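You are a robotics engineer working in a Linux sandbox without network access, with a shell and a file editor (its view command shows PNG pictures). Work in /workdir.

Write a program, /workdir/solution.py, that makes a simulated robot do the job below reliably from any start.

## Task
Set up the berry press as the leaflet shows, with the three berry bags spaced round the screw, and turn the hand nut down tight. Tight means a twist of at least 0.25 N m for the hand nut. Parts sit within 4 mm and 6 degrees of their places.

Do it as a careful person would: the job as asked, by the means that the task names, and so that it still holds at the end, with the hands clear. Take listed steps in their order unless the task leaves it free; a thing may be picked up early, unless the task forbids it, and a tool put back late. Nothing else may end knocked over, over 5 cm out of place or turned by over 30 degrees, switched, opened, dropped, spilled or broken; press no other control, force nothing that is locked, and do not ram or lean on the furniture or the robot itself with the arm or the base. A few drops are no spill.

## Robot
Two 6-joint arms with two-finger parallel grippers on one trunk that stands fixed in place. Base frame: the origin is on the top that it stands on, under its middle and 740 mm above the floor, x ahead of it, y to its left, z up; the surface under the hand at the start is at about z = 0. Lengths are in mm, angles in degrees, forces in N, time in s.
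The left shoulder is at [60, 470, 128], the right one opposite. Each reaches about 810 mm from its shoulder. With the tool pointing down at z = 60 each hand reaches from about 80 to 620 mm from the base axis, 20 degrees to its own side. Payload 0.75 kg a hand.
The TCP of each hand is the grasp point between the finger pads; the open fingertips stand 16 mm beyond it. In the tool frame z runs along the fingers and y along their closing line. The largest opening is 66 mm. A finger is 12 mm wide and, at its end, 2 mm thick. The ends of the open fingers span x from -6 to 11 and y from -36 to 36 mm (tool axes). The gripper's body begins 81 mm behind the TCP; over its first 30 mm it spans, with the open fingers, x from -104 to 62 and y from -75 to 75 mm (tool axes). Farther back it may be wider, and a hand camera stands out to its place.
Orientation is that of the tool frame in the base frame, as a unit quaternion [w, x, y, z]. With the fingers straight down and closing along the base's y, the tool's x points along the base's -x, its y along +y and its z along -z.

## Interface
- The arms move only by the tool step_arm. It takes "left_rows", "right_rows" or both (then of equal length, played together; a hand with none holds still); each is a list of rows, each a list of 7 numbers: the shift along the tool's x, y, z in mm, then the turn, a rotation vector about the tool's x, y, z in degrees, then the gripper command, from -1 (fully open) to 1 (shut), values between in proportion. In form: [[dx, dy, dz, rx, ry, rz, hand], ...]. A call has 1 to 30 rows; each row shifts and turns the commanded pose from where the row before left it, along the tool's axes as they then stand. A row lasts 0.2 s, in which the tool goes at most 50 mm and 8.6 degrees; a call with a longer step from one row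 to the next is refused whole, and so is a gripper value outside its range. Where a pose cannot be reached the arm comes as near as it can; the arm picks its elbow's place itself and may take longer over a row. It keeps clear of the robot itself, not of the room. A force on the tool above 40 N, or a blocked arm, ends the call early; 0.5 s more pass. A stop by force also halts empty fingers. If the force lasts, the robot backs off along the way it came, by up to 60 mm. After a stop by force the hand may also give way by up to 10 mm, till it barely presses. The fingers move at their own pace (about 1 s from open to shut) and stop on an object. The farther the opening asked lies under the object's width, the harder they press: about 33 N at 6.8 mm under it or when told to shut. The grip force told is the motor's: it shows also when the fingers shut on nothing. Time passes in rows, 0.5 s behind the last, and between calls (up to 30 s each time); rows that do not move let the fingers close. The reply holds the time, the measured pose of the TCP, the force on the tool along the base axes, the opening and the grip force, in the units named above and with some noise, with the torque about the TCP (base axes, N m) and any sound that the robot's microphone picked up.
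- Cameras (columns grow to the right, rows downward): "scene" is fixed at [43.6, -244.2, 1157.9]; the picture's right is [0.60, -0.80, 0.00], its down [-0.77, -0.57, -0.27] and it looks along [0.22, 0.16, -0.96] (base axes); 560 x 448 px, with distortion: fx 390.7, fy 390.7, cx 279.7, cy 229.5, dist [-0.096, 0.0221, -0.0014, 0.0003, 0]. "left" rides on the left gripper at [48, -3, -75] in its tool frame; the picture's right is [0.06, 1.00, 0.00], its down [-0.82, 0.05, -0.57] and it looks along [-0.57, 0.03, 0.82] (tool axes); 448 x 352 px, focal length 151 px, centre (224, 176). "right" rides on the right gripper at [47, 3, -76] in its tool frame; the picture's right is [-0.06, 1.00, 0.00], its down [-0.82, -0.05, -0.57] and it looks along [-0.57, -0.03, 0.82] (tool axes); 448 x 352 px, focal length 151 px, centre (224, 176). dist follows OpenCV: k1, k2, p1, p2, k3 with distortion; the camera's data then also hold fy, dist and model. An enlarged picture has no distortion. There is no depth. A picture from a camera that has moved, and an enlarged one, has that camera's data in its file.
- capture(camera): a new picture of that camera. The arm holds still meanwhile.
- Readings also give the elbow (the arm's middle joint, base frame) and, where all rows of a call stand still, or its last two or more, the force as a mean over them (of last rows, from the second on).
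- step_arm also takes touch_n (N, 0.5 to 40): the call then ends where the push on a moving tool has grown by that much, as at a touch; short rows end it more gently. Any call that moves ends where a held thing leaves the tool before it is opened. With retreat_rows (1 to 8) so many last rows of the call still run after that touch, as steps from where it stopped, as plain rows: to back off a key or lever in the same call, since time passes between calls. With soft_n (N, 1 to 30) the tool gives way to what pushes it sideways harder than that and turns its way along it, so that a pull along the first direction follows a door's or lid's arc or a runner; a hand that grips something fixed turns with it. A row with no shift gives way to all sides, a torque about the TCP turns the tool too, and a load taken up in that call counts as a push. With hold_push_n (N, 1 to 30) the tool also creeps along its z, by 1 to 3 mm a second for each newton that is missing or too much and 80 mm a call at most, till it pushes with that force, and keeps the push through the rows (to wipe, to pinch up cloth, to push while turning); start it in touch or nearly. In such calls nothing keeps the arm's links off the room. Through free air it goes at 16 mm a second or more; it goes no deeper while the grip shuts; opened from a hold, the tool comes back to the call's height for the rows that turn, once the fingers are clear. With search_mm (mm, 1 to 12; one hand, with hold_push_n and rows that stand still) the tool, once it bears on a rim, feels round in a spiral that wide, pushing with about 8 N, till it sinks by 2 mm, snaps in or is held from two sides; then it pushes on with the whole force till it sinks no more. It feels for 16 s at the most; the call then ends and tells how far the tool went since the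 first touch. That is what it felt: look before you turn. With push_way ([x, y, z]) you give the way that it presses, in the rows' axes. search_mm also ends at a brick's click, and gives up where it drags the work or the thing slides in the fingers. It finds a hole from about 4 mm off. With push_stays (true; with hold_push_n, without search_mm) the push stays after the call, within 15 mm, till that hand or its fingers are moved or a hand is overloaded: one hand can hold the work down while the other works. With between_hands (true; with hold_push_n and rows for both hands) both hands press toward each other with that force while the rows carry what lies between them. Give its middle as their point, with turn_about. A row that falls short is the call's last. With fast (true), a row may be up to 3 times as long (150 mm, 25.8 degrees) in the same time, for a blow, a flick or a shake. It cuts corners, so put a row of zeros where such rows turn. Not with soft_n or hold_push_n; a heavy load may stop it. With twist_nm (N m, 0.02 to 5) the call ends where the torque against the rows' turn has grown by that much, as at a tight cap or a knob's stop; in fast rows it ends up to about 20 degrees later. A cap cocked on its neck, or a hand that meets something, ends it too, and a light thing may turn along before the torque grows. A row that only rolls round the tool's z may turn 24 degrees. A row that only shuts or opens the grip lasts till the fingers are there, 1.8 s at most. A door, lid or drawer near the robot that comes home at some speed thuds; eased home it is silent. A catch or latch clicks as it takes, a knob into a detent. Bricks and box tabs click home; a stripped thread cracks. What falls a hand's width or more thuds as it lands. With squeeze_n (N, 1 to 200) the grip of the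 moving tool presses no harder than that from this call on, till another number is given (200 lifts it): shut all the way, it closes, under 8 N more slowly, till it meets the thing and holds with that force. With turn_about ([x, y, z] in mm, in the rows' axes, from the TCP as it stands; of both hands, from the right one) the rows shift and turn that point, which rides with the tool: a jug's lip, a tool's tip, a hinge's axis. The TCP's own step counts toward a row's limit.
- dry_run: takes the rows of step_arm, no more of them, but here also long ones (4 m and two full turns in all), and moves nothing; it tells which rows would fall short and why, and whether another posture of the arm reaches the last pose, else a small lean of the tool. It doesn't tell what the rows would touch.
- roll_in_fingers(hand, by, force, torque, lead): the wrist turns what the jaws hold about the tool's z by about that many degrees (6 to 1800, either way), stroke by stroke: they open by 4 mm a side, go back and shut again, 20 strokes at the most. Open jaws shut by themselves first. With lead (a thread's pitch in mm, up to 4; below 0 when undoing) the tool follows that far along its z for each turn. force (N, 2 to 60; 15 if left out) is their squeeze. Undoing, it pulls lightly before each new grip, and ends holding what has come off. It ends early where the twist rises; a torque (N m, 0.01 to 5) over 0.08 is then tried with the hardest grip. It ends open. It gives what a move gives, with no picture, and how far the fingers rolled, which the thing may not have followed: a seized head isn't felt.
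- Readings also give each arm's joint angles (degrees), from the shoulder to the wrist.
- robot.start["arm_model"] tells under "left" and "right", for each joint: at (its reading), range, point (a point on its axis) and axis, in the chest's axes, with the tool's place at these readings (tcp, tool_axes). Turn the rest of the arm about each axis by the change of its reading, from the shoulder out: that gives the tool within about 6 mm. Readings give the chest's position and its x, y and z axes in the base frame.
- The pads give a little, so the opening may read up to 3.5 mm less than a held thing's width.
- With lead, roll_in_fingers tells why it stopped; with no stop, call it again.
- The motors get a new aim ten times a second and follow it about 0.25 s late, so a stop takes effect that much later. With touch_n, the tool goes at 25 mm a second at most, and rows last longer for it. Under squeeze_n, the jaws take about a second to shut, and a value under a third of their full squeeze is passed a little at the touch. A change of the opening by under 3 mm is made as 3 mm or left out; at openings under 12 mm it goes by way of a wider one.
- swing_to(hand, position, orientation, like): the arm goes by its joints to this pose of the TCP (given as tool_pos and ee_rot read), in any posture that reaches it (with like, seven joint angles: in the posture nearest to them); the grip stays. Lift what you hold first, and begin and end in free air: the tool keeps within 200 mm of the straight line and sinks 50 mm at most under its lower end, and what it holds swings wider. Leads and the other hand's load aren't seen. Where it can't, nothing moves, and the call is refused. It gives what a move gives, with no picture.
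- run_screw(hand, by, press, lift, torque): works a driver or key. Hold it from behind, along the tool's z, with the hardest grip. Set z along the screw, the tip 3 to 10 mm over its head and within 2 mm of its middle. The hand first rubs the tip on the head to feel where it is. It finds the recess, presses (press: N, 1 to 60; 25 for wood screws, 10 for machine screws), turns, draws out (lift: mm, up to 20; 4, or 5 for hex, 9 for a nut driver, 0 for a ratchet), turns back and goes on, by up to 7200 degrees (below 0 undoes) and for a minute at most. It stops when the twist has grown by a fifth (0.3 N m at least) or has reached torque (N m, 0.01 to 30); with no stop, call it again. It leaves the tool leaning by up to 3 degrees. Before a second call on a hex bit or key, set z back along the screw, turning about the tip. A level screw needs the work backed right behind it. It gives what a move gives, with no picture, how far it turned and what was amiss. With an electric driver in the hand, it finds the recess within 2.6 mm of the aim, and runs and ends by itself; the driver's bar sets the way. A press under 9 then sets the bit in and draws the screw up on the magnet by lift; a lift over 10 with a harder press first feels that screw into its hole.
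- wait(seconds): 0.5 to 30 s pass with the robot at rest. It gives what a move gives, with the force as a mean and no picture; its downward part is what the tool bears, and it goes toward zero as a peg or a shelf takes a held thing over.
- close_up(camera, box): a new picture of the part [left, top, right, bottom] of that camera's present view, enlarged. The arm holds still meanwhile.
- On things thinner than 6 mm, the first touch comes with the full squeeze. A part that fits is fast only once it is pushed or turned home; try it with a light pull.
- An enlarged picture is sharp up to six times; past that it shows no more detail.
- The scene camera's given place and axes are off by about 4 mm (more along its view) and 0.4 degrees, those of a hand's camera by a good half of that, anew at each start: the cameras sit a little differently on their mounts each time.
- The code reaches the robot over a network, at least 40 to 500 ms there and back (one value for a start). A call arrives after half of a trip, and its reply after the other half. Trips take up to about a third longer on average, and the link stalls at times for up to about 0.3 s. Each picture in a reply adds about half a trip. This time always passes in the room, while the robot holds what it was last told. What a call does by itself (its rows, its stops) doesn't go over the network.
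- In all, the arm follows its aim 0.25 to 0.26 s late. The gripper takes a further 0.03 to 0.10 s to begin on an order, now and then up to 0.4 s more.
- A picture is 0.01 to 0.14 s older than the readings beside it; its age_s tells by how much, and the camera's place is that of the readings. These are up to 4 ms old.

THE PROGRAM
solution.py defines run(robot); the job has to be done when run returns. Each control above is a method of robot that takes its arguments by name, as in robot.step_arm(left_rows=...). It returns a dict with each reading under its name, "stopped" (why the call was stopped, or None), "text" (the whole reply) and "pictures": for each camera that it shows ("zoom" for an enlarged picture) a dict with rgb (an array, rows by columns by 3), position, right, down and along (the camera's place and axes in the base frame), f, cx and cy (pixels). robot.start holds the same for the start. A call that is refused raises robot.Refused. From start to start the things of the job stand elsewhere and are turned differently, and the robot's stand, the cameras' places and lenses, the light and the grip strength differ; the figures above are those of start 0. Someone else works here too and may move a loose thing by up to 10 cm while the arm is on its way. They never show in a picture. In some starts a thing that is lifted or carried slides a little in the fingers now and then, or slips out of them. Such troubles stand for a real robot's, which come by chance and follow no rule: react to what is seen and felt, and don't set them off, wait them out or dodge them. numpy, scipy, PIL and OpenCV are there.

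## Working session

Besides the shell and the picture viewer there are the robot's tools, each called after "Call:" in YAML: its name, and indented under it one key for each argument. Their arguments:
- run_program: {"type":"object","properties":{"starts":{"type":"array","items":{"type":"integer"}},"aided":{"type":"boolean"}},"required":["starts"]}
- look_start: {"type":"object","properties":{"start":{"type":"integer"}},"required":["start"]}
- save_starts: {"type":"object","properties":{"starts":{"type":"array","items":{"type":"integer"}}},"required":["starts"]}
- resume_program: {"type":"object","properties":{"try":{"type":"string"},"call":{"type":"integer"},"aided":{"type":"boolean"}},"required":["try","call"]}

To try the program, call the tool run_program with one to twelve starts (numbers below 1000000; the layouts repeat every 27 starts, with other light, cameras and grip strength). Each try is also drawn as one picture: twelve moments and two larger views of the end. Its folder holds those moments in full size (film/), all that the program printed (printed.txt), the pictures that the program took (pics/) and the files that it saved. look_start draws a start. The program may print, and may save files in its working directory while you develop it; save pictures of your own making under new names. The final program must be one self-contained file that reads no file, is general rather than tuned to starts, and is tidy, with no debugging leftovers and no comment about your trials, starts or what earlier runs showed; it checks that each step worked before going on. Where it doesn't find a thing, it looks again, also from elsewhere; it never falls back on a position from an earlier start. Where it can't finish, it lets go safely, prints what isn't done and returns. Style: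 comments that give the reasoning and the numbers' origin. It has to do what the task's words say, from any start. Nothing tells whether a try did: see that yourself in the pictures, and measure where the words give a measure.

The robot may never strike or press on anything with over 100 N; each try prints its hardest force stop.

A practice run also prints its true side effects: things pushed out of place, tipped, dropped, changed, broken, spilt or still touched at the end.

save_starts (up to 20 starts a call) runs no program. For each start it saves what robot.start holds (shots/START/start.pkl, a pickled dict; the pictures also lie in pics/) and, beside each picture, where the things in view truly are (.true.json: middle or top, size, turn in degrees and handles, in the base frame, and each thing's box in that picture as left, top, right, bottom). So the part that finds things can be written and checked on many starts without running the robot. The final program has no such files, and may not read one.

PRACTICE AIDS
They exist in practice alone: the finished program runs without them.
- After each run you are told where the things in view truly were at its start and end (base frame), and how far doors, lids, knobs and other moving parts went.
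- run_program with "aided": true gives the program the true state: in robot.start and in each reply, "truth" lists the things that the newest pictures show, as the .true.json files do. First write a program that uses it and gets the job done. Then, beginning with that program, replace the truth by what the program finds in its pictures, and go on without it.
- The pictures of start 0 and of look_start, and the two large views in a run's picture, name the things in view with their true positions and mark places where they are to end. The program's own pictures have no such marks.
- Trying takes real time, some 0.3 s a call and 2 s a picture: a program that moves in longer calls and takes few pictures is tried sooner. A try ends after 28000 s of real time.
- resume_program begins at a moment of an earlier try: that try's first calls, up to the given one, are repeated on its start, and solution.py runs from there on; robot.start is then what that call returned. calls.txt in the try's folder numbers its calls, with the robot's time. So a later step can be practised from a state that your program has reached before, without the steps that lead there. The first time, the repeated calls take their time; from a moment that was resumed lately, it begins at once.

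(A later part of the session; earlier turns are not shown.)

View /workdir/m1.png

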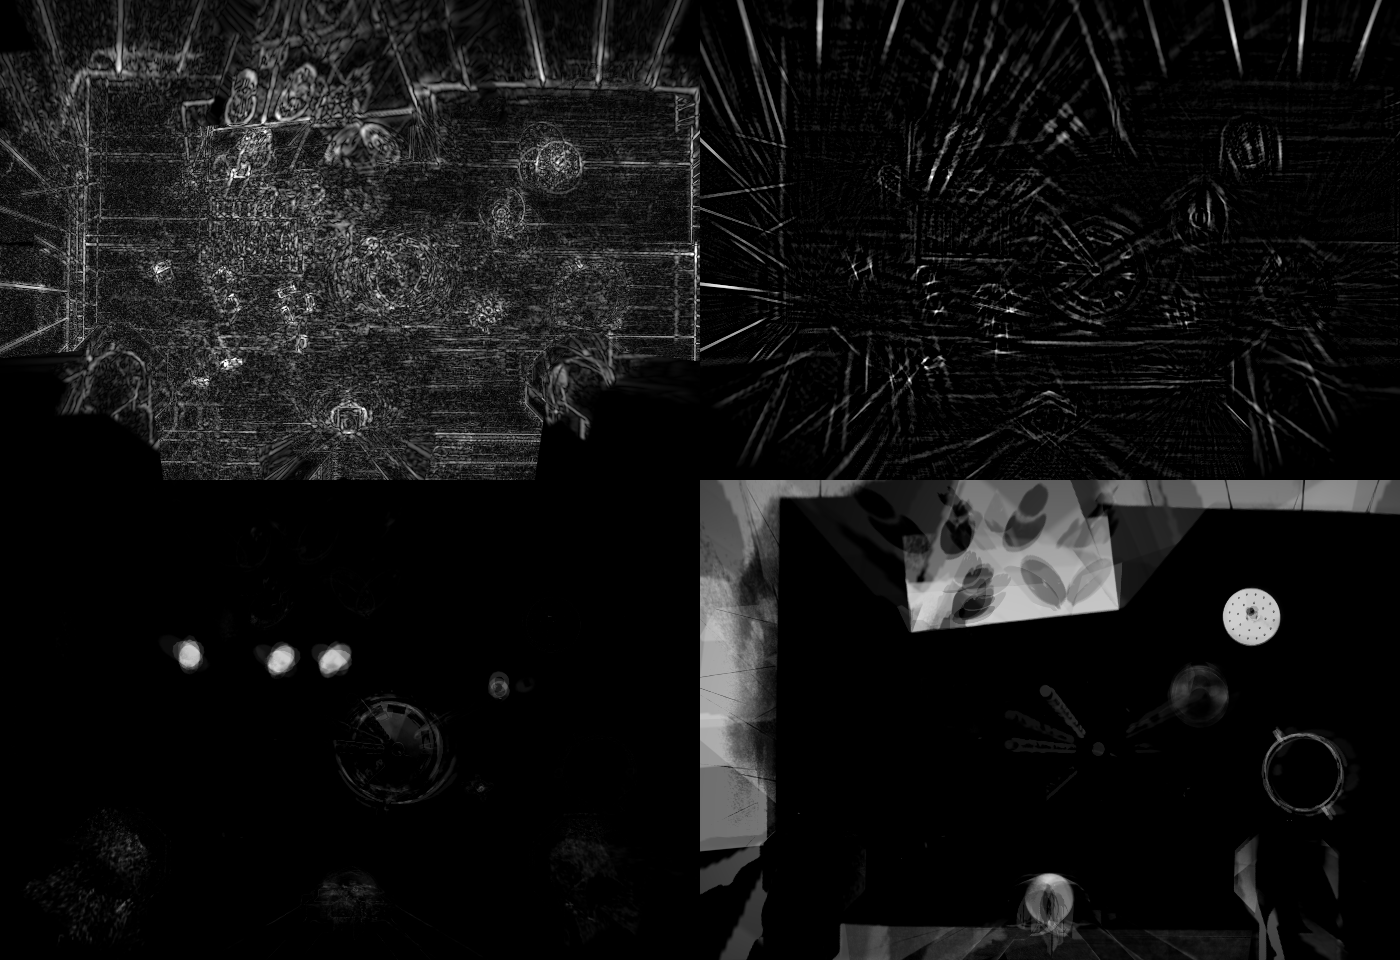

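```bash
cd /workdir; ls; ls src dev runs; wc -l src/*.py; cat build.sh
```

```text
__pycache__
build.sh
dev
m1.png
m2.png
m3.png
mont.py
pics
runs
shots
showstarts.py
solution.py
src
start0
dev:
__pycache__
base.py
cal1.pkl
cal16.pkl
cal6.pkl
geo.py
geo2.py
geo3.py
lib.py
m_cal.py
m_cal2.py
m_cal3.py
m_cal4.py
m_cal5.py
m_cal6.py
m_cal7.py
m_cal8.py
m_cal9.py
m_creep.py
m_grip.py
m_hyst.py
m_hyst2.py
m_lag.py
m_lag2.py
m_pan.py
pan_fit.pkl
pan_fit2.pkl
plot.py
showlog.py
t1.py
t2.py
t3.py
t4.py
t_cal.py
t_pan.py
t_sur.py
trailer.py
vis0.py
x_cal.py
x_shapes.py
x_survey.py

runs:
002_start1
003_start1
005_start1
006_start12
007_start12
008_start1
008_start16
008_start6
009_start6
010_start6
011_start12
011_start2
012_start0
012_start1
012_start11
012_start12
012_start13
012_start15
012_start2
012_start3
012_start7
012_start8
013_start0
013_start8
014_start0
015_start0
016_start8
017_start8
018_start8
019_start8

src:
a_base.py
b_shapes.py
c_vision.py
d_arm.py
e_world.py
f_calib.py
g_survey.py
   78 src/a_base.py
  218 src/b_shapes.py
  151 src/c_vision.py
  164 src/d_arm.py
   87 src/e_world.py
  155 src/f_calib.py
   82 src/g_survey.py
  935 total
#!/bin/bash
# build.sh final | build.sh dev/exp.py
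cd /workdir
if [ "$1" = final ]; then cat src/*.py | grep -v '#DBG' > solution.py
else cat src/*.py dev/trailer.py > dev/lib.py; cat dev/lib.py $1 > solution.py; fi
python3 -m py_compile solution.py && wc -l solution.py
```

```bash
cd /workdir; cat src/a_base.py src/b_shapes.py src/c_vision.py
```

```text
"""Sets up the berry press: drain plate, three bags, ten staves, hoop, ram and hand nut.

Lengths are in mm and angles in degrees; a pose is a 4 x 4 matrix in the base frame.
"""
import itertools

import cv2
import numpy as np
from numpy.linalg import inv, norm
from scipy.optimize import least_squares
from scipy.spatial import ConvexHull
from scipy.spatial.transform import Rotation

DEG = np.pi / 180


class Trouble(Exception):
    """A step did not work out; its text says what was seen or felt."""


# ---------------------------------------------------------------- poses

def at(x=0.0, y=0.0, z=0.0):
    pose = np.eye(4)
    pose[:3, 3] = x, y, z
    return pose


def _turn(i, j, angle):
    pose = np.eye(4)
    pose[i, i] = pose[j, j] = np.cos(angle * DEG)
    pose[j, i] = np.sin(angle * DEG)
    pose[i, j] = -pose[j, i]
    return pose


def rx(angle):
    return _turn(1, 2, angle)


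def ry(angle):
    return _turn(2, 0, angle)


def rz(angle):
    return _turn(0, 1, angle)


def from_step(step):
    """The pose that a shift and a rotation vector (six numbers) lead to."""
    pose = at(*step[:3])
    pose[:3, :3] = cv2.Rodrigues(np.asarray(step[3:], float) * DEG)[0]
    return pose


def to_step(pose):
    return np.r_[pose[:3, 3], Rotation.from_matrix(pose[:3, :3]).as_rotvec() / DEG]


def carry(pose, points):
    return np.asarray(points, float) @ pose[:3, :3].T + pose[:3, 3]


def unit(vectors):
    return vectors / (norm(vectors, axis=-1, keepdims=True) + 1e-12)


def bearing(vector):
    return np.arctan2(vector[1], vector[0]) / DEG


def lean(pose):
    """The angle between a pose's z axis and the vertical."""
    return np.arccos(np.clip(pose[2, 2], -1, 1)) / DEG


def wrap(angle, period=360):
    return (angle + period / 2) % period - period / 2


# ---------------------------------------------------------------- shapes

class Solid:
    """A convex body, given by its corners. It blocks sight lines and paths."""

    def __init__(self, corners, planes=None):
        self.corners = np.asarray(corners, float)
        if planes is None:
            planes = ConvexHull(self.corners).equations
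            planes = planes[np.unique(planes.round(4) + 0.0, axis=0, return_index=True)[1]]
        self.planes = planes
        self.middle = (self.corners.min(0) + self.corners.max(0)) / 2
        self.radius = norm(self.corners - self.middle, axis=1).max()

    def moved(self, pose):
        return Solid(carry(pose, self.corners), self.planes @ inv(pose))

    def distance(self, points):
        """Exact over a face, a little short near an edge, negative inside."""
        return (points @ self.planes[:, :3].T + self.planes[:, 3]).max(-1)

    def hides(self, points, eye, swell):
        """Which sight lines pass through the body when it is swollen by so many mm."""
        start = points @ self.planes[:, :3].T + self.planes[:, 3] - swell
        slope = (eye - points) @ self.planes[:, :3].T
        cut = -start / np.where(abs(slope) < 1e-9, 1e-9, slope)
        enter = np.where(slope <= -1e-9, cut, 0).max(1).clip(min=0)
        return enter < np.where(slope > -1e-9, cut, 1).min(1).clip(max=1)


def box(xs, ys, zs):
    return np.array(list(itertools.product(xs, ys, zs)), float)


def ring(radius, z, count):
    angles = np.arange(count) * 2 * np.pi / count
    return np.c_[radius * np.cos(angles), radius * np.sin(angles), np.full(count, float(z))]


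class Shape:
    """A part as convex solids, with points along the edges that a camera can see."""

    def __init__(self, step=5.0):
        self.step = step
        self.solids = []
        self.edges = np.zeros((0, 6))       # point and direction
        self.flanks = np.zeros((0, 4))      # radius, z and normal of turned surfaces
        self.tints = np.zeros((0, 5))       # point, colour and how much that colour counts there

    def tint(self, points, colour, weight):
        self.tints = np.vstack([self.tints, [[*point, colour, weight / len(points)] for point in points]])
        return self

    def line(self, a, b):
        a, b = np.asarray(a, float), np.asarray(b, float)
        count = int(np.clip(round(norm(b - a) / self.step), 1, 14))
        points = a + (b - a) * ((np.arange(count) + 0.5) / count)[:, None]
        self.edges = np.vstack([self.edges, np.c_[points, np.tile(unit(b - a), (count, 1))]])
        return self

    def loop(self, corners):
        for a, b in zip(corners, np.roll(corners, -1, axis=0)):
            self.line(a, b)
        return self

    def circle(self, radius, z):
        points = ring(radius, z, int(np.clip(2 * np.pi * radius / self.step, 16, 48)))
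        self.edges = np.vstack([self.edges, np.c_[points, np.cross([0, 0, 1 / radius], points)]])
        return self

    def block(self, corners, edges=True):
        solid = Solid(corners)
        self.solids.append(solid)
        on_face = abs(solid.corners @ solid.planes[:, :3].T + solid.planes[:, 3]) < 1e-3
        for i, j in itertools.combinations(range(len(corners) if edges else 0), 2):
            if (on_face[i] & on_face[j]).sum() >= 2:
                self.line(solid.corners[i], solid.corners[j])
        return self

    def turned(self, profile, outline=True):
        """A convex body of revolution about z, from (radius, z) pairs going up."""
        self.block(np.vstack([ring(r * 1.005, z, 20) for r, z in profile]), edges=False)
        for a, b in zip(np.array(profile[:-1], float), np.array(profile[1:], float)):
            count = int(norm(b - a) / self.step) if outline else 0
            normal = unit(np.array([b[1] - a[1], a[0] - b[0]]))
            for k in range(count):
                self.flanks = np.vstack([self.flanks, np.r_[a + (b - a) * (k + 0.5) / count, normal]])
        return self

    def outline(self, eye):
        """The edges, and the points where sight lines from eye graze turned surfaces."""
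        r, z, out, up = self.flanks.T
        cosine = (r - up * (eye[2] - z) / out) / (norm(eye[:2]) + 1e-9)
        parts = [self.edges]
        for side in (-1, 1):
            angle = bearing(eye) * DEG + side * np.arccos(cosine.clip(-1, 1))
            points = np.c_[r * np.cos(angle), r * np.sin(angle), z]
            normals = np.c_[out * np.cos(angle), out * np.sin(angle), up]
            parts.append(np.c_[points, unit(np.cross(normals, points - eye))][abs(cosine) < 1])
        return np.vstack(parts)


# The parts' sizes were measured in enlarged pictures from calibrated hand cameras.
# Each part's origin is in the middle of its foot; the pan's x points along its spout.
PAN_TOP, SOCKET_FLOOR, SOCKET_RADIUS, SCREW_TOP = 46.1, 30.0, 67.13, 170.0
PLATE_TOP, BAG_TOP, STAVE_SHOULDER, STAVE_TOP, RAM_TOP = 2.5, 50.0, 90.0, 108.0, 56.0
PINK, GREY = 3, 4       # the colours' layers in a survey


def pan_shape():
    shape = Shape(6).turned([(104, 0), (104, 42)], outline=False).turned([(82, 30), (82, PAN_TOP)], outline=False)
    shape.turned([(7.6, PAN_TOP), (7.6, SCREW_TOP)]).block(box((100, 124), (-11, 11), (20, 42)), edges=False)
    shape.circle(104, 42).circle(98.9, 42).circle(82.05, PAN_TOP).circle(6.1, SCREW_TOP)
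    for k in range(10):
        shape.loop(carry(rz(36 * k), box((59.9, 74.36), (-16.75, 16.75), (PAN_TOP,))[[0, 1, 3, 2]]))
    return shape


def plate_shape():
    shape = Shape(4).turned([(57, 0), (57, PLATE_TOP)]).turned([(12.5, PLATE_TOP), (12.5, 19.5)])
    shape.circle(57, PLATE_TOP).circle(12.5, PLATE_TOP).circle(12.5, 19.5).circle(8.65, 19.5)
    return shape.tint(ring(40, PLATE_TOP, 12), GREY, 0.3).tint(ring(68, 0, 12), GREY, -0.3)


def bag_shape():
    shape = Shape(3).turned([(14.5, 0), (18.5, 3), (21.2, 8), (21.8, 25), (20.6, 42), (17.5, 47), (12.6, BAG_TOP)])
    for z in (15, 33):
        shape.tint(ring(16, z, 10), PINK, 1).tint(ring(38, z, 12), PINK, -0.5)
    return shape.circle(12.6, BAG_TOP - 0.5)


def stave_shape():
    """x runs through the thickness. The foot has a chamfer of 2 mm, the tenon a taper."""
    shape = Shape(4).block(box((-7, 7), (-16.5, 16.5), (2, STAVE_SHOULDER)))
    return shape.block(np.vstack([box((-3, 3), (-11, 11), (STAVE_SHOULDER, 102)), box((-1.2, 1.2), (-7, 7), (STAVE_TOP,))]))


def hoop_shape():
    """x runs through the lugs."""
    shape = Shape(4).circle(76.2, 16).circle(72, 16).circle(76.2, 0).circle(72, 0)
    wall = np.vstack([carry(rz(side * 9), box((72.5, 76.7), (0,), (0, 16))) for side in (-1, 1)])
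    for k in range(20):
        shape.block(carry(rz(18 * k), wall), edges=False)
    return shape.block(box((76, 97.8), (-3, 3), (0, 16))).block(box((-97.8, -76), (-3, 3), (0, 16)))


def ram_shape():
    shape = Shape(4).turned([(56.2, 0), (56.2, 16)]).turned([(19, 16), (19, RAM_TOP)])
    return shape.circle(56.2, 0).circle(56.2, 16).circle(19, 16).circle(19, RAM_TOP).circle(8.9, RAM_TOP)


def nut_shape():
    shape = Shape(3).turned([(16, 0), (16, 23.8)]).circle(16, 0).circle(16, 23.8).circle(8.2, 23.8)
    for k in range(4):
        shape.block(carry(rz(90 * k), box((15, 28.4), (-5.4, 5.4), (9.3, 22.5))))
    return shape


def rack_shape():
    shape = Shape(8).block(box((-54, 54), (-100, 100), (0, 23.8)))
    for x, y in itertools.product((-26, 26), range(-76, 77, 38)):
        shape.loop(box((x - 17.4, x + 17.4), (y - 7.9, y + 7.9), (23.8,))[[0, 1, 3, 2]])
    return shape


def leaflet_shape():
    """An A3 sheet that leans back by 30 degrees on a stand; the origin is under its front edge."""
    shape = Shape(8).block(np.vstack([box((0, 190), (-210, 210), (0,)), box((148,), (-210, 210), (257,))]), edges=False)
    shape.line((0, -210, 0), (0, 210, 0)).line((0, -210, 0), (74, -210, 128)).line((0, 210, 0), (74, 210, 128))
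    across = np.linspace(-200, 200, 12)
    return shape.tint(box((9,), across, (15,)), GREY, 1).tint(box((-12,), across, (0,)), GREY, -1) \
                .tint(box((9, 19), (-200, 200), (15,)), GREY, 0.5).tint(box((9, 19), (-222, 222), (15,)), GREY, -0.5)


SHAPES = {'pan': pan_shape(), 'plate': plate_shape(), 'bag': bag_shape(), 'stave': stave_shape(), 'hoop': hoop_shape(),
          'ram': ram_shape(), 'nut': nut_shape(), 'rack': rack_shape(), 'leaflet': leaflet_shape()}


class Thing:
    """A part or an obstacle at a known place."""

    def __init__(self, kind, pose):
        self.kind, self.shape = kind, SHAPES[kind]
        self.put(pose)

    def put(self, pose):
        self.pose, self.place = pose, pose[:3, 3]
        self.solids = [solid.moved(pose) for solid in self.shape.solids]


# The gripper in the tool frame, measured in pictures from the other hand. A row of FINGER
# is a cross-section: z, lowest and highest x, inner and outer face beyond half the opening.
FINGER = np.array([[16, -3.5, 9.5, 0, 2.5], [0, -9.5, 12.5, 1.5, 9], [-20, -16, 16, 4, 17],
                   [-45, -25, 26, 7, 26], [-81, -29, 30, 9, 29]])
GRIPPER_BODY = np.array(
    [[0, y, -98, 25] for y in range(-60, 61, 20)]                           # the fingers' rail
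    + [[-24, 0, -98, 20], [51, 0, -86, 16], [36, 0, -108, 20]]              # its middle, the camera
    + [[-88, 0, -122, 38], [-106, 0, -112, 20], [-52, 0, -122, 28]]         # the bracket
    + [[0, 0, z, 40] for z in (-135, -170, -200)], float)                   # motor and wrist


def finger_points(gap, side, levels, across):
    low, high, inner, outer = (np.interp(-levels, -FINGER[:, 0], FINGER[:, k]) for k in range(1, 5))
    return np.vstack([np.c_[low + (high - low) * share, side * (gap / 2 + face), levels]
                      for share in np.linspace(0, 1, across) for face in (inner, outer)])


def finger_solids(gap):
    return [Solid(finger_points(gap, side, FINGER[:, 0], 2)) for side in (-1, 1)]


def gripper_balls(gap):
    """The gripper as balls (x, y, z, radius); the slim fingers as points on their faces."""
    levels = np.array([16, 11, 5, -2, -10, -19, -29, -40, -52, -66, -80.0])
    points = np.vstack([finger_points(gap, side, levels, 4) for side in (-1, 1)])
    return np.vstack([np.c_[points, np.zeros(len(points))], GRIPPER_BODY])


# ---------------------------------------------------------------- seeing

def camera_pose(picture):
    pose = at(*picture['position'])
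    left, _, right = np.linalg.svd(np.c_[picture['right'], picture['down'], picture['along']])
    pose[:3, :3] = left @ right
    return pose


def zoom_box(picture, pixel, half_width):
    """The box of the picture's own proportions round a pixel, within the sharp sixfold zoom."""
    size = np.array(picture['rgb'].shape[1::-1])
    half = np.clip(half_width / size[0], 1 / 12, 1 / 2) * size
    pixel = np.clip(pixel, half, size - half)
    return [int(round(value)) for value in (*(pixel - half), *(pixel + half))]


def edge_field(image, width):
    """Edge directions as (cos, sin) of twice their normal's angle, so that either contrast counts
    alike and an edge of a few grey levels nearly as much as a strong one. It is spread by `width`
    pixels, and what is the same all round (the wood's grain) is taken off."""
    gx, gy = (cv2.Sobel(image, -1, *order) / 8 for order in ((1, 0), (0, 1)))
    field = np.dstack([(gx * gx - gy * gy).sum(2), 2 * (gx * gy).sum(2)])
    field /= (gx * gx + gy * gy).sum(2)[..., None] + 3.0 ** 2
    return cv2.GaussianBlur(field, (0, 0), width) - cv2.blur(field, (int(width * 12) | 1,) * 2)


class View:
    """An undistorted picture, its camera's pose, and the fingers that stand in it."""

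    def __init__(self, picture, pose, fingers=()):
        self.rgb, self.f, self.pose, self.fingers = picture['rgb'], picture['f'], pose, fingers
        self.centre = np.array([picture['cx'], picture['cy']]) - 0.5    # in array indices
        self.size = np.array(self.rgb.shape[1::-1])

    def smooth(self):
        return cv2.GaussianBlur(self.rgb.astype(np.float32), (0, 0), 0.8)

    def local(self, points):
        return (points - self.pose[:3, 3]) @ self.pose[:3, :3]

    def project(self, points):
        local = self.local(points)
        return local[..., :2] / local[..., 2:].clip(min=1) * self.f + self.centre

    def ray(self, pixel):
        return self.pose[:3, :3] @ np.r_[(pixel - self.centre) / self.f, 1]

    def shows(self, points, own=(), others=()):
        """Which points are in the picture and not hidden. A part's own solids are shrunk, so that
        its surface counts as seen; others are swollen, so that their edges aren't taken for its."""
        pixels, eye = self.project(points), self.pose[:3, 3]
        seen = (pixels > 3).all(1) & (pixels < self.size - 4).all(1) & (self.local(points)[:, 2] > 15)
        for solids, swell in ((self.fingers, 1.5), (own, -0.5), (others, 0.8)):
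            for solid in solids if seen.any() else ():
                rays, middle = unit(points[seen] - eye), solid.middle - eye
                if len(rays) and middle @ middle - (rays @ middle).max() ** 2 < (solid.radius + 2) ** 2:
                    seen[seen] = ~solid.hides(points[seen], eye, swell)
        return seen

    def outline(self, shape, pose, others=()):
        """A part's visible edge points, their pixels, and the edges' normals in the picture."""
        edges = shape.outline(carry(inv(pose), self.pose[:3, 3]))
        points, along = carry(pose, edges[:, :3]), edges[:, 3:] @ pose[:3, :3].T
        seen = self.shows(points, [solid.moved(pose) for solid in shape.solids], others)
        seen &= norm(np.cross(along, unit(points - self.pose[:3, 3])), axis=1) > 0.25   # not end on
        pixels = self.project(points[seen])
        along = unit(self.project(points[seen] + 0.01 * along[seen]) - pixels)
        return points[seen], pixels, along[:, ::-1] * [1, -1]


def nearest_edges(image, pixels, normals, reach):
    """How far along each normal the likeliest edge lies, and its step in grey levels per pixel."""
    steps = np.arange(-np.ceil(reach) - 1, np.ceil(reach) + 1.1, 0.5)
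    sideways = (normals[:, ::-1] * [1, -1])[:, None, None] * np.arange(-2, 3)[:, None]
    grid = (pixels[:, None, None] + normals[:, None, None] * steps[:, None, None] + sideways).astype(np.float32)
    profile = cv2.remap(image, grid.reshape(len(pixels), -1, 2), None, cv2.INTER_CUBIC, borderMode=cv2.BORDER_REPLICATE)
    profile = profile.reshape(len(pixels), len(steps), 5, 3).mean(2)
    slope = norm(profile[:, 2:] - profile[:, :-2], axis=2)
    before, here, after, steps = slope[:, :-2], slope[:, 1:-1], slope[:, 2:], steps[2:-2]
    merit = (here >= after) * (here > before) * np.sqrt(here) * np.exp(-(steps / reach) ** 2)
    best = np.arange(len(pixels)), merit.argmax(1)
    fraction = (before - after)[best] / np.minimum((before - 2 * here + after)[best], -1e-9)
    return steps[best[1]] + 0.25 * fraction.clip(-1, 1), here[best] * (merit[best] > 0)


FAINT = 2.4     # grey levels per pixel: about what the table's grain and the cameras' noise give


def fit(shape, pose, views, spread, reaches=(4, 2.5, 1.5, 1), others=(), frame=None):
    """Moves a part till its edges lie on those in the pictures.

    `spread` tells how far it may be off in each of the six freedoms, along the axes of `frame`
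    (the base's axes at the part, if left out); `reaches` how many mm to search in each round.
    Returns the pose, the share of visible edge points that were met, and their number."""
    frame = at(*pose[:3, 3]) if frame is None else frame
    rest, step, stiffness = inv(frame) @ pose, np.zeros(6), 1 / np.array(spread, float) ** 2
    views = [(view, view.smooth()) for view in views if len(view.outline(shape, pose, others)[0]) > 5]
    met = np.zeros(0)
    for reach in reaches:
        marks = []
        for view, image in views:
            points, pixels, normals = view.outline(shape, pose, others)
            if len(points):
                scale = view.f / np.median(view.local(points)[:, 2])       # pixels per mm
                span = max(reach * scale, 2.0)
                offset, slope = nearest_edges(image, pixels, normals, span)
                marks.append((view, carry(inv(pose), points), pixels + normals * offset[:, None], normals,
                              slope / (slope + 3 * FAINT) * (slope > FAINT), span, scale))
        for _ in range(4):
            matrix, vector, met = np.diag(stiffness), step * stiffness, np.zeros(0)
            for view, points, targets, normals, trust, span, scale in marks:
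                points = carry(pose, points)
                local = view.local(points)
                miss = ((view.project(points) - targets) * normals).sum(1)
                pull = np.c_[normals, -(normals * local[:, :2]).sum(1) / local[:, 2]] * view.f / local[:, 2:]
                pull = pull @ view.pose[:3, :3].T @ frame[:3, :3]
                slopes = np.c_[pull, np.cross(carry(inv(frame), points) - step[:3], pull) * DEG]
                weight = trust / (1 + (3.5 * miss / span) ** 2) ** 2
                matrix = matrix + slopes.T @ (slopes * weight[:, None])
                vector = vector + slopes.T @ (weight * miss)
                met = np.r_[met, (abs(miss) < max(1.0, 0.5 * scale)) & (trust > 0)]
            step = step - np.linalg.solve(matrix, vector)
            pose = frame @ from_step(step) @ rest
    return pose, met.sum() / (len(met) + 5), len(met)


def slide(shape, poses, view, reach, others=()):
    """Swings each of several guesses about the camera, by up to `reach` mm, to where its outline
    matches the picture best. Returns them with the best match first."""
    eye, found = view.pose[:3, 3], []
    span = int(reach * view.f / max(view.local(poses[0][:3, 3])[2], 60)) + 1
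    field = np.pad(edge_field(view.smooth(), max(1.5, span / 40)), ((span, span), (span, span), (0, 0)))
    for pose in poses:
        _, pixels, normals = view.outline(shape, pose, others)
        if len(pixels):
            match = np.zeros((2 * span + 1,) * 2, np.float32)
            for (u, v), (a, b) in zip(pixels.round().astype(int), normals):
                match += field[v:v + 2 * span + 1, u:u + 2 * span + 1] @ np.float32([a * a - b * b, 2 * a * b])
            shift = np.array(np.unravel_index(match.argmax(), match.shape))[::-1] - span
            swing = np.cross(unit(view.ray(pixels.mean(0))), unit(view.ray(pixels.mean(0) + shift))) / DEG
            found.append((match.max() / (len(pixels) + 10), at(*eye) @ from_step(np.r_[0, 0, 0, swing]) @ at(*-eye) @ pose))
    return [pose for _, pose in sorted(found, key=lambda pair: -pair[0])]


def redness(rgb):
    """Near 1 on the red enamel, near 0 on wood: wood has green well above blue and near its red."""
    red, green, blue = np.moveaxis(rgb.astype(np.float32) + 4, -1, 0)
    return np.clip((np.log(red / green) - 1.0 * np.log(green / blue).clip(min=0) - 0.3) / 0.3, 0, 1)
```

```bash
cd /workdir; cat src/d_arm.py src/e_world.py
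```

```text
# ---------------------------------------------------------------- the arms

# The links and ranges are those of robot.start["arm_model"], without its fixed third joint.
SHOULDER = {'left': at(60, 470, 128), 'right': at(60, -470, 128)}
OTHER = {'left': 'right', 'right': 'left'}
ELBOW, FOREARM, HAND = (59.55, 0, 300), 300, 199.7
# Kept well inside the ranges, and off the stretched elbow and the straight wrist.
LOWEST = np.array([-130, -95, 24, -160, 14, -167])
HIGHEST = np.array([130, 63, 165, 160, 119, 167])
PARKED = np.array([0, -50, 112, 0, 95, 0.0])     # folded up over its own base
OPEN = 66.0


def links(shoulder, q):
    """The poses of elbow, wrist and tool."""
    elbow = shoulder @ rz(q[0]) @ ry(q[1]) @ at(*ELBOW) @ ry(q[2])
    wrist = elbow @ at(z=FOREARM) @ rz(q[3]) @ ry(q[4])
    return elbow, wrist, wrist @ rz(q[5]) @ at(z=HAND)


def forward(shoulder, q):
    return links(shoulder, q)[2]


def inverse(shoulder, pose):
    """The joint angles for a tool pose, with the elbow up. Out of reach, the elbow is stretched."""
    pose = inv(shoulder) @ pose
    wrist = pose[:3, 3] - HAND * pose[:3, 2]
    upper, kink = norm(ELBOW), np.arctan2(ELBOW[0], ELBOW[2])
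    bend = np.arccos(np.clip((wrist @ wrist - upper ** 2 - FOREARM ** 2) / (2 * upper * FOREARM), -1, 1))
    pitch = np.arctan2(norm(wrist[:2]), wrist[2]) - np.arctan2(FOREARM * np.sin(bend), upper + FOREARM * np.cos(bend))
    q = bearing(wrist), (pitch - kink) / DEG, (bend + kink) / DEG
    rest = (rz(q[0]) @ ry(q[1] + q[2]))[:3, :3].T @ pose[:3, :3]
    return np.array([*q, bearing(rest[:2, 2]), lean(rest), bearing([-rest[2, 0], rest[2, 1]])])


def allowed(q):
    """Within the ranges, with the wrist not so near the shoulder's axis that it would whirl round."""
    reach = (ry(q[1]) @ at(*ELBOW) @ ry(q[2]))[0] @ [0, 0, FOREARM, 1]
    return bool((q > LOWEST).all() and (q < HIGHEST).all() and reach > 70)


def straight(shoulder, start, goal, step=12):
    """Joint angles along a straight move of the tool from one pose to another."""
    move = to_step(inv(start) @ goal)
    count = int(max(norm(move[:3]) / step, norm(move[3:]) / 4)) + 1
    return [inverse(shoulder, start @ from_step(move * k / count)) for k in range(count + 1)]


def slack(q):
    """How far a joint's aim must lead it to keep it going down (first row) or up in angle, as
    measured in free air. Shoulder and elbow lift the arm's weight when their angle goes down."""
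    shoulder = 1.5 + 1.4 * (ry(q[1]) @ at(*ELBOW))[0, 3] / 300
    return np.array([[-0.12, -max(shoulder, 0.6), -0.7, -0.12, -0.25, -0.12], [0.12, -0.15, 0.0, 0.12, 0.25, 0.12]])


class Arm:
    """One arm with its camera. Joint angles are the true ones: readings plus calibrated offsets."""

    def __init__(self, robot, side):
        self.robot, self.side, self.reply = robot, side, robot.start
        self.wide = robot.start['pictures'][side]
        self.shoulder, self.offset = SHOULDER[side], np.zeros(6)
        self.told_mount = inv(self.told_pose()) @ camera_pose(self.wide)
        self.mount = self.told_mount
        self.opening = OPEN
        self.aim = None         # the joint readings that the motors aim at; unknown after a stop

    def told_pose(self):
        w, x, y, z = self.reply[self.side + '_ee_rot']
        pose = at(*self.reply[self.side + '_tool_pos'])
        pose[:3, :3] = Rotation.from_quat([x, y, z, w]).as_matrix()
        return pose

    @property
    def q(self):
        return inverse(SHOULDER[self.side], self.told_pose()) + self.offset

    @property
    def pose(self):
        return forward(self.shoulder, self.q)

    @property
    def gap(self):
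        return self.reply[self.side + '_finger_gap']

    def look(self, point, radius):
        """An enlarged picture round a point. The joints creep, so the picture's own pose is used."""
        local = carry(inv(self.pose @ self.mount), point)
        scale = self.wide['f'] / max(local[2], 20)
        return self.look_box(zoom_box(self.wide, local[:2] * scale + [self.wide['cx'], self.wide['cy']], 1.27 * radius * scale))

    def look_box(self, corners):
        picture = self.robot.close_up(camera=self.side, box=corners)['pictures']['zoom']
        view = View(picture, None)
        view.reading, view.gap = inverse(SHOULDER[self.side], camera_pose(picture) @ inv(self.told_mount)), self.gap
        return self.place_view(view)

    def place_view(self, view):
        view.tool = forward(self.shoulder, view.reading + self.offset)
        view.pose = view.tool @ self.mount
        view.fingers = [solid.moved(view.tool) for solid in finger_solids(view.gap)]
        return view

    def synchronise(self):
        """Rows count from the commanded pose, which no reading tells; swing_to sets it outright."""
        pose = self.told_pose()
        x, y, z, w = Rotation.from_matrix(pose[:3, :3]).as_quat()
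        self.reply = self.robot.swing_to(hand=self.side, position=pose[:3, 3].tolist(), orientation=[w, x, y, z],
                                         like=list(self.reply[self.side + '_joint angles']))
        self.aim = inverse(SHOULDER[self.side], pose)

    def send(self, aims, **options):
        """Plays joint aims, one row each, or more where a row would be too long."""
        rows, reached = [], []
        for start, goal in zip([self.aim] + aims, aims):
            for count in itertools.count(1):
                between = [start + (goal - start) * k / count for k in range(count + 1)]
                poses = [forward(self.shoulder, q) for q in between]
                steps = [to_step(inv(a) @ b) for a, b in zip(poses, poses[1:])]
                if all(norm(step[:3]) < 49 and norm(step[3:]) < 8.5 for step in steps):
                    break
            rows += [[*step.tolist(), 1 - 2 * self.opening / OPEN] for step in steps]
            reached += between[1:]
        for first in range(0, len(rows), 30):
            self.reply = self.robot.step_arm(**{self.side + '_rows': rows[first:first + 30]}, **options)
            self.aim = reached[first:first + 30][-1]
            if self.reply['stopped']:
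                self.aim = self.q - self.offset
                self.stopped = True
                raise Trouble(f"the {self.side} arm was stopped: {self.reply['stopped']}")

    def follow(self, path, pace=1.0):
        """Goes through a list of joint angles, starting and ending gently, with the aims leading
        each joint by its slack. Pace 1 is 200 mm or 37 degrees a second."""
        path = np.array([self.q, *path])
        dense = [path[0]]
        for a, b in zip(path, path[1:]):
            count = int(abs(b - a).max() / 4) + 1
            dense += [a + (b - a) * (k + 1) / count for k in range(count)]
        dense, poses = np.array(dense), [forward(self.shoulder, q) for q in dense]
        steps = np.array([to_step(inv(a) @ b) for a, b in zip(poses, poses[1:])])
        rows = np.max([norm(steps[:, :3], axis=1) / 40, norm(steps[:, 3:], axis=1) / 7.4, abs(np.diff(dense, axis=0)).max(1) / 9], 0)
        way = np.r_[0, np.cumsum(rows / pace + 1e-9)]
        count = int(np.ceil(way[-1] + min(1.5, way[-1])))
        speed = np.minimum(np.minimum(np.arange(count), np.arange(count)[::-1]) * 0.35 + 0.4, 1)
        stops = np.cumsum(speed) / speed.sum() * way[-1]
        lead, last, aims = self.aim + self.offset - path[0], path[0], []
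        for q in np.transpose([np.interp(stops, way, angles) for angles in dense.T]):
            down, up = slack(q)
            moves = abs(q - last) > 0.12
            lead = np.where(moves, np.where(q > last, up, down), lead)
            last = np.where(moves, q, last)
            aims.append(q + lead - self.offset)
        self.send(aims)

    def line(self, goal, pace=1.0):
        self.follow(straight(self.shoulder, self.pose, goal)[1:], pace)

    def set_opening(self, opening, squeeze=None):
        self.opening = opening
        self.send([self.aim], **({} if squeeze is None else {'squeeze_n': squeeze}))


# ---------------------------------------------------------------- keeping clear

def octagon(width, top):
    return carry(rz(22.5), np.vstack([ring(width / 2 / np.cos(22.5 * DEG), z, 8) for z in (0, top)]))


# The camera post between the arms, and each arm's base plate, column, shoulder and wiring box.
POST = [Solid(octagon(110, 110)), Solid(np.vstack([box((-45, 30), (-30, 30), (100,)), box((-150, 30), (-30, 30), (900,))]))]
BASES = [Solid(corners + [*shoulder[:2, 3], 0]) for shoulder in SHOULDER.values()
         for corners in (octagon(203, 7), octagon(134, 82), octagon(116, 150), box((-200, -60), (-65, 65), (0, 70)))]


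def parked_arm(side):
    x, y = SHOULDER[side][:2, 3]
    return Solid(box((x - 250, x + 170), (y - 90, y + 90), (240, 560)))


class Space:
    """The room that one arm has, with its fingers at some opening and perhaps a load (points in
    the tool frame) between them."""

    def __init__(self, arm, solids, gap=OPEN, load=()):
        self.shoulder, self.solids = arm.shoulder, list(solids) + POST + BASES + [parked_arm(OTHER[arm.side])]
        self.balls = np.vstack([gripper_balls(gap), np.c_[np.reshape(load, (-1, 3)), np.zeros(len(load))]])
        self.middles = np.array([solid.middle for solid in self.solids])
        self.radii = np.array([solid.radius for solid in self.solids])

    def clearance(self, q, enough=40.0):
        """The least distance from the table and the solids, up to `enough`."""
        elbow, wrist, tool = links(self.shoulder, q)
        forearm = elbow[:3, 3] + (wrist - elbow)[:3, 3] * np.linspace(0, 1, 7)[:, None]
        points = np.vstack([carry(tool, self.balls[:, :3]), forearm])
        radii = np.r_[self.balls[:, 3], np.full(7, 42.0)]
        least = min(enough, (points[:, 2] - radii).min())
        apart = np.sqrt(((points ** 2).sum(1)[:, None] - 2 * points @ self.middles.T + (self.middles ** 2).sum(1)).clip(min=0))
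        apart -= radii[:, None] + self.radii
        for k in np.flatnonzero(apart.min(0) < least):
            near = apart[:, k] < least
            if near.any():
                least = min(least, np.maximum(self.solids[k].distance(points[near]) - radii[near], apart[near, k]).min())
        return least

    def free(self, q, margin):
        return allowed(q) and self.clearance(q, margin) >= margin

    def route(self, start, goal, margin=28.0):
        """Joint angles that lead from start to goal: directly, by way of a lifted arm, or along two
        random trees that grow till they meet. Near either end, the room that there is there will do."""
        ends = [(forward(self.shoulder, q)[:3, 3], min(margin, self.clearance(q) - 3)) for q in (start, goal)]
        chance, sweep = np.random.default_rng(0), np.array([1, 1, 1, 0.5, 0.5, 0.25])

        def passable(a, b):
            count = int(abs((b - a) * sweep).max() / 1.5) + 1
            for q in a + (b - a) * chance.permutation(np.arange(1, count + 1) / count)[:, None]:
                place = forward(self.shoulder, q)[:3, 3]
                need = min(margin, *(room + 0.25 * norm(place - end) for end, room in ends))
                if self.clearance(q, need) < need or not (allowed(q) or abs(q - start).max() < 8):
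                    return False
            return True

        def lifted(q, by):
            return np.r_[q[0], max(q[1] - by, min(q[1], -45)), q[2:]]

        detours = [[]] + [[lifted((start + goal) / 2, by)] for by in (8, 16)]
        detours += [[lifted(start, a), lifted(goal, b)] for a, b in sorted(itertools.product((0, 8, 18, 35), repeat=2), key=sum)[1:]]
        for detour in detours:
            path = [start, *detour, goal]
            if all(passable(a, b) for a, b in zip(path, path[1:])):
                return path[1:]
        trees = [[start]], [[goal]]     # each node is kept as the whole way to it
        for k in range(1500):
            own, other = trees[k % 2], trees[1 - k % 2]
            target = chance.uniform(np.minimum(start, goal) - 50, np.maximum(start, goal) + 50)
            way = min(own, key=lambda way: norm((way[-1] - target) * sweep))
            node = way[-1] + (target - way[-1]) * min(1, chance.uniform(4, 30) / norm((target - way[-1]) * sweep))
            if passable(way[-1], node):
                own.append(way + [node])
                back = min(other, key=lambda way: norm((way[-1] - node) * sweep))
                if passable(node, back[-1]):
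                    path = (own[-1] + back[::-1])[::1 - 2 * (k % 2)]
                    for i in range(len(path)):      # cut the corners that can be cut
                        while i + 2 < len(path) and passable(path[i], path[i + 2]):
                            del path[i + 1]
                    return path[1:]
        raise Trouble('no free way for the arm')
```

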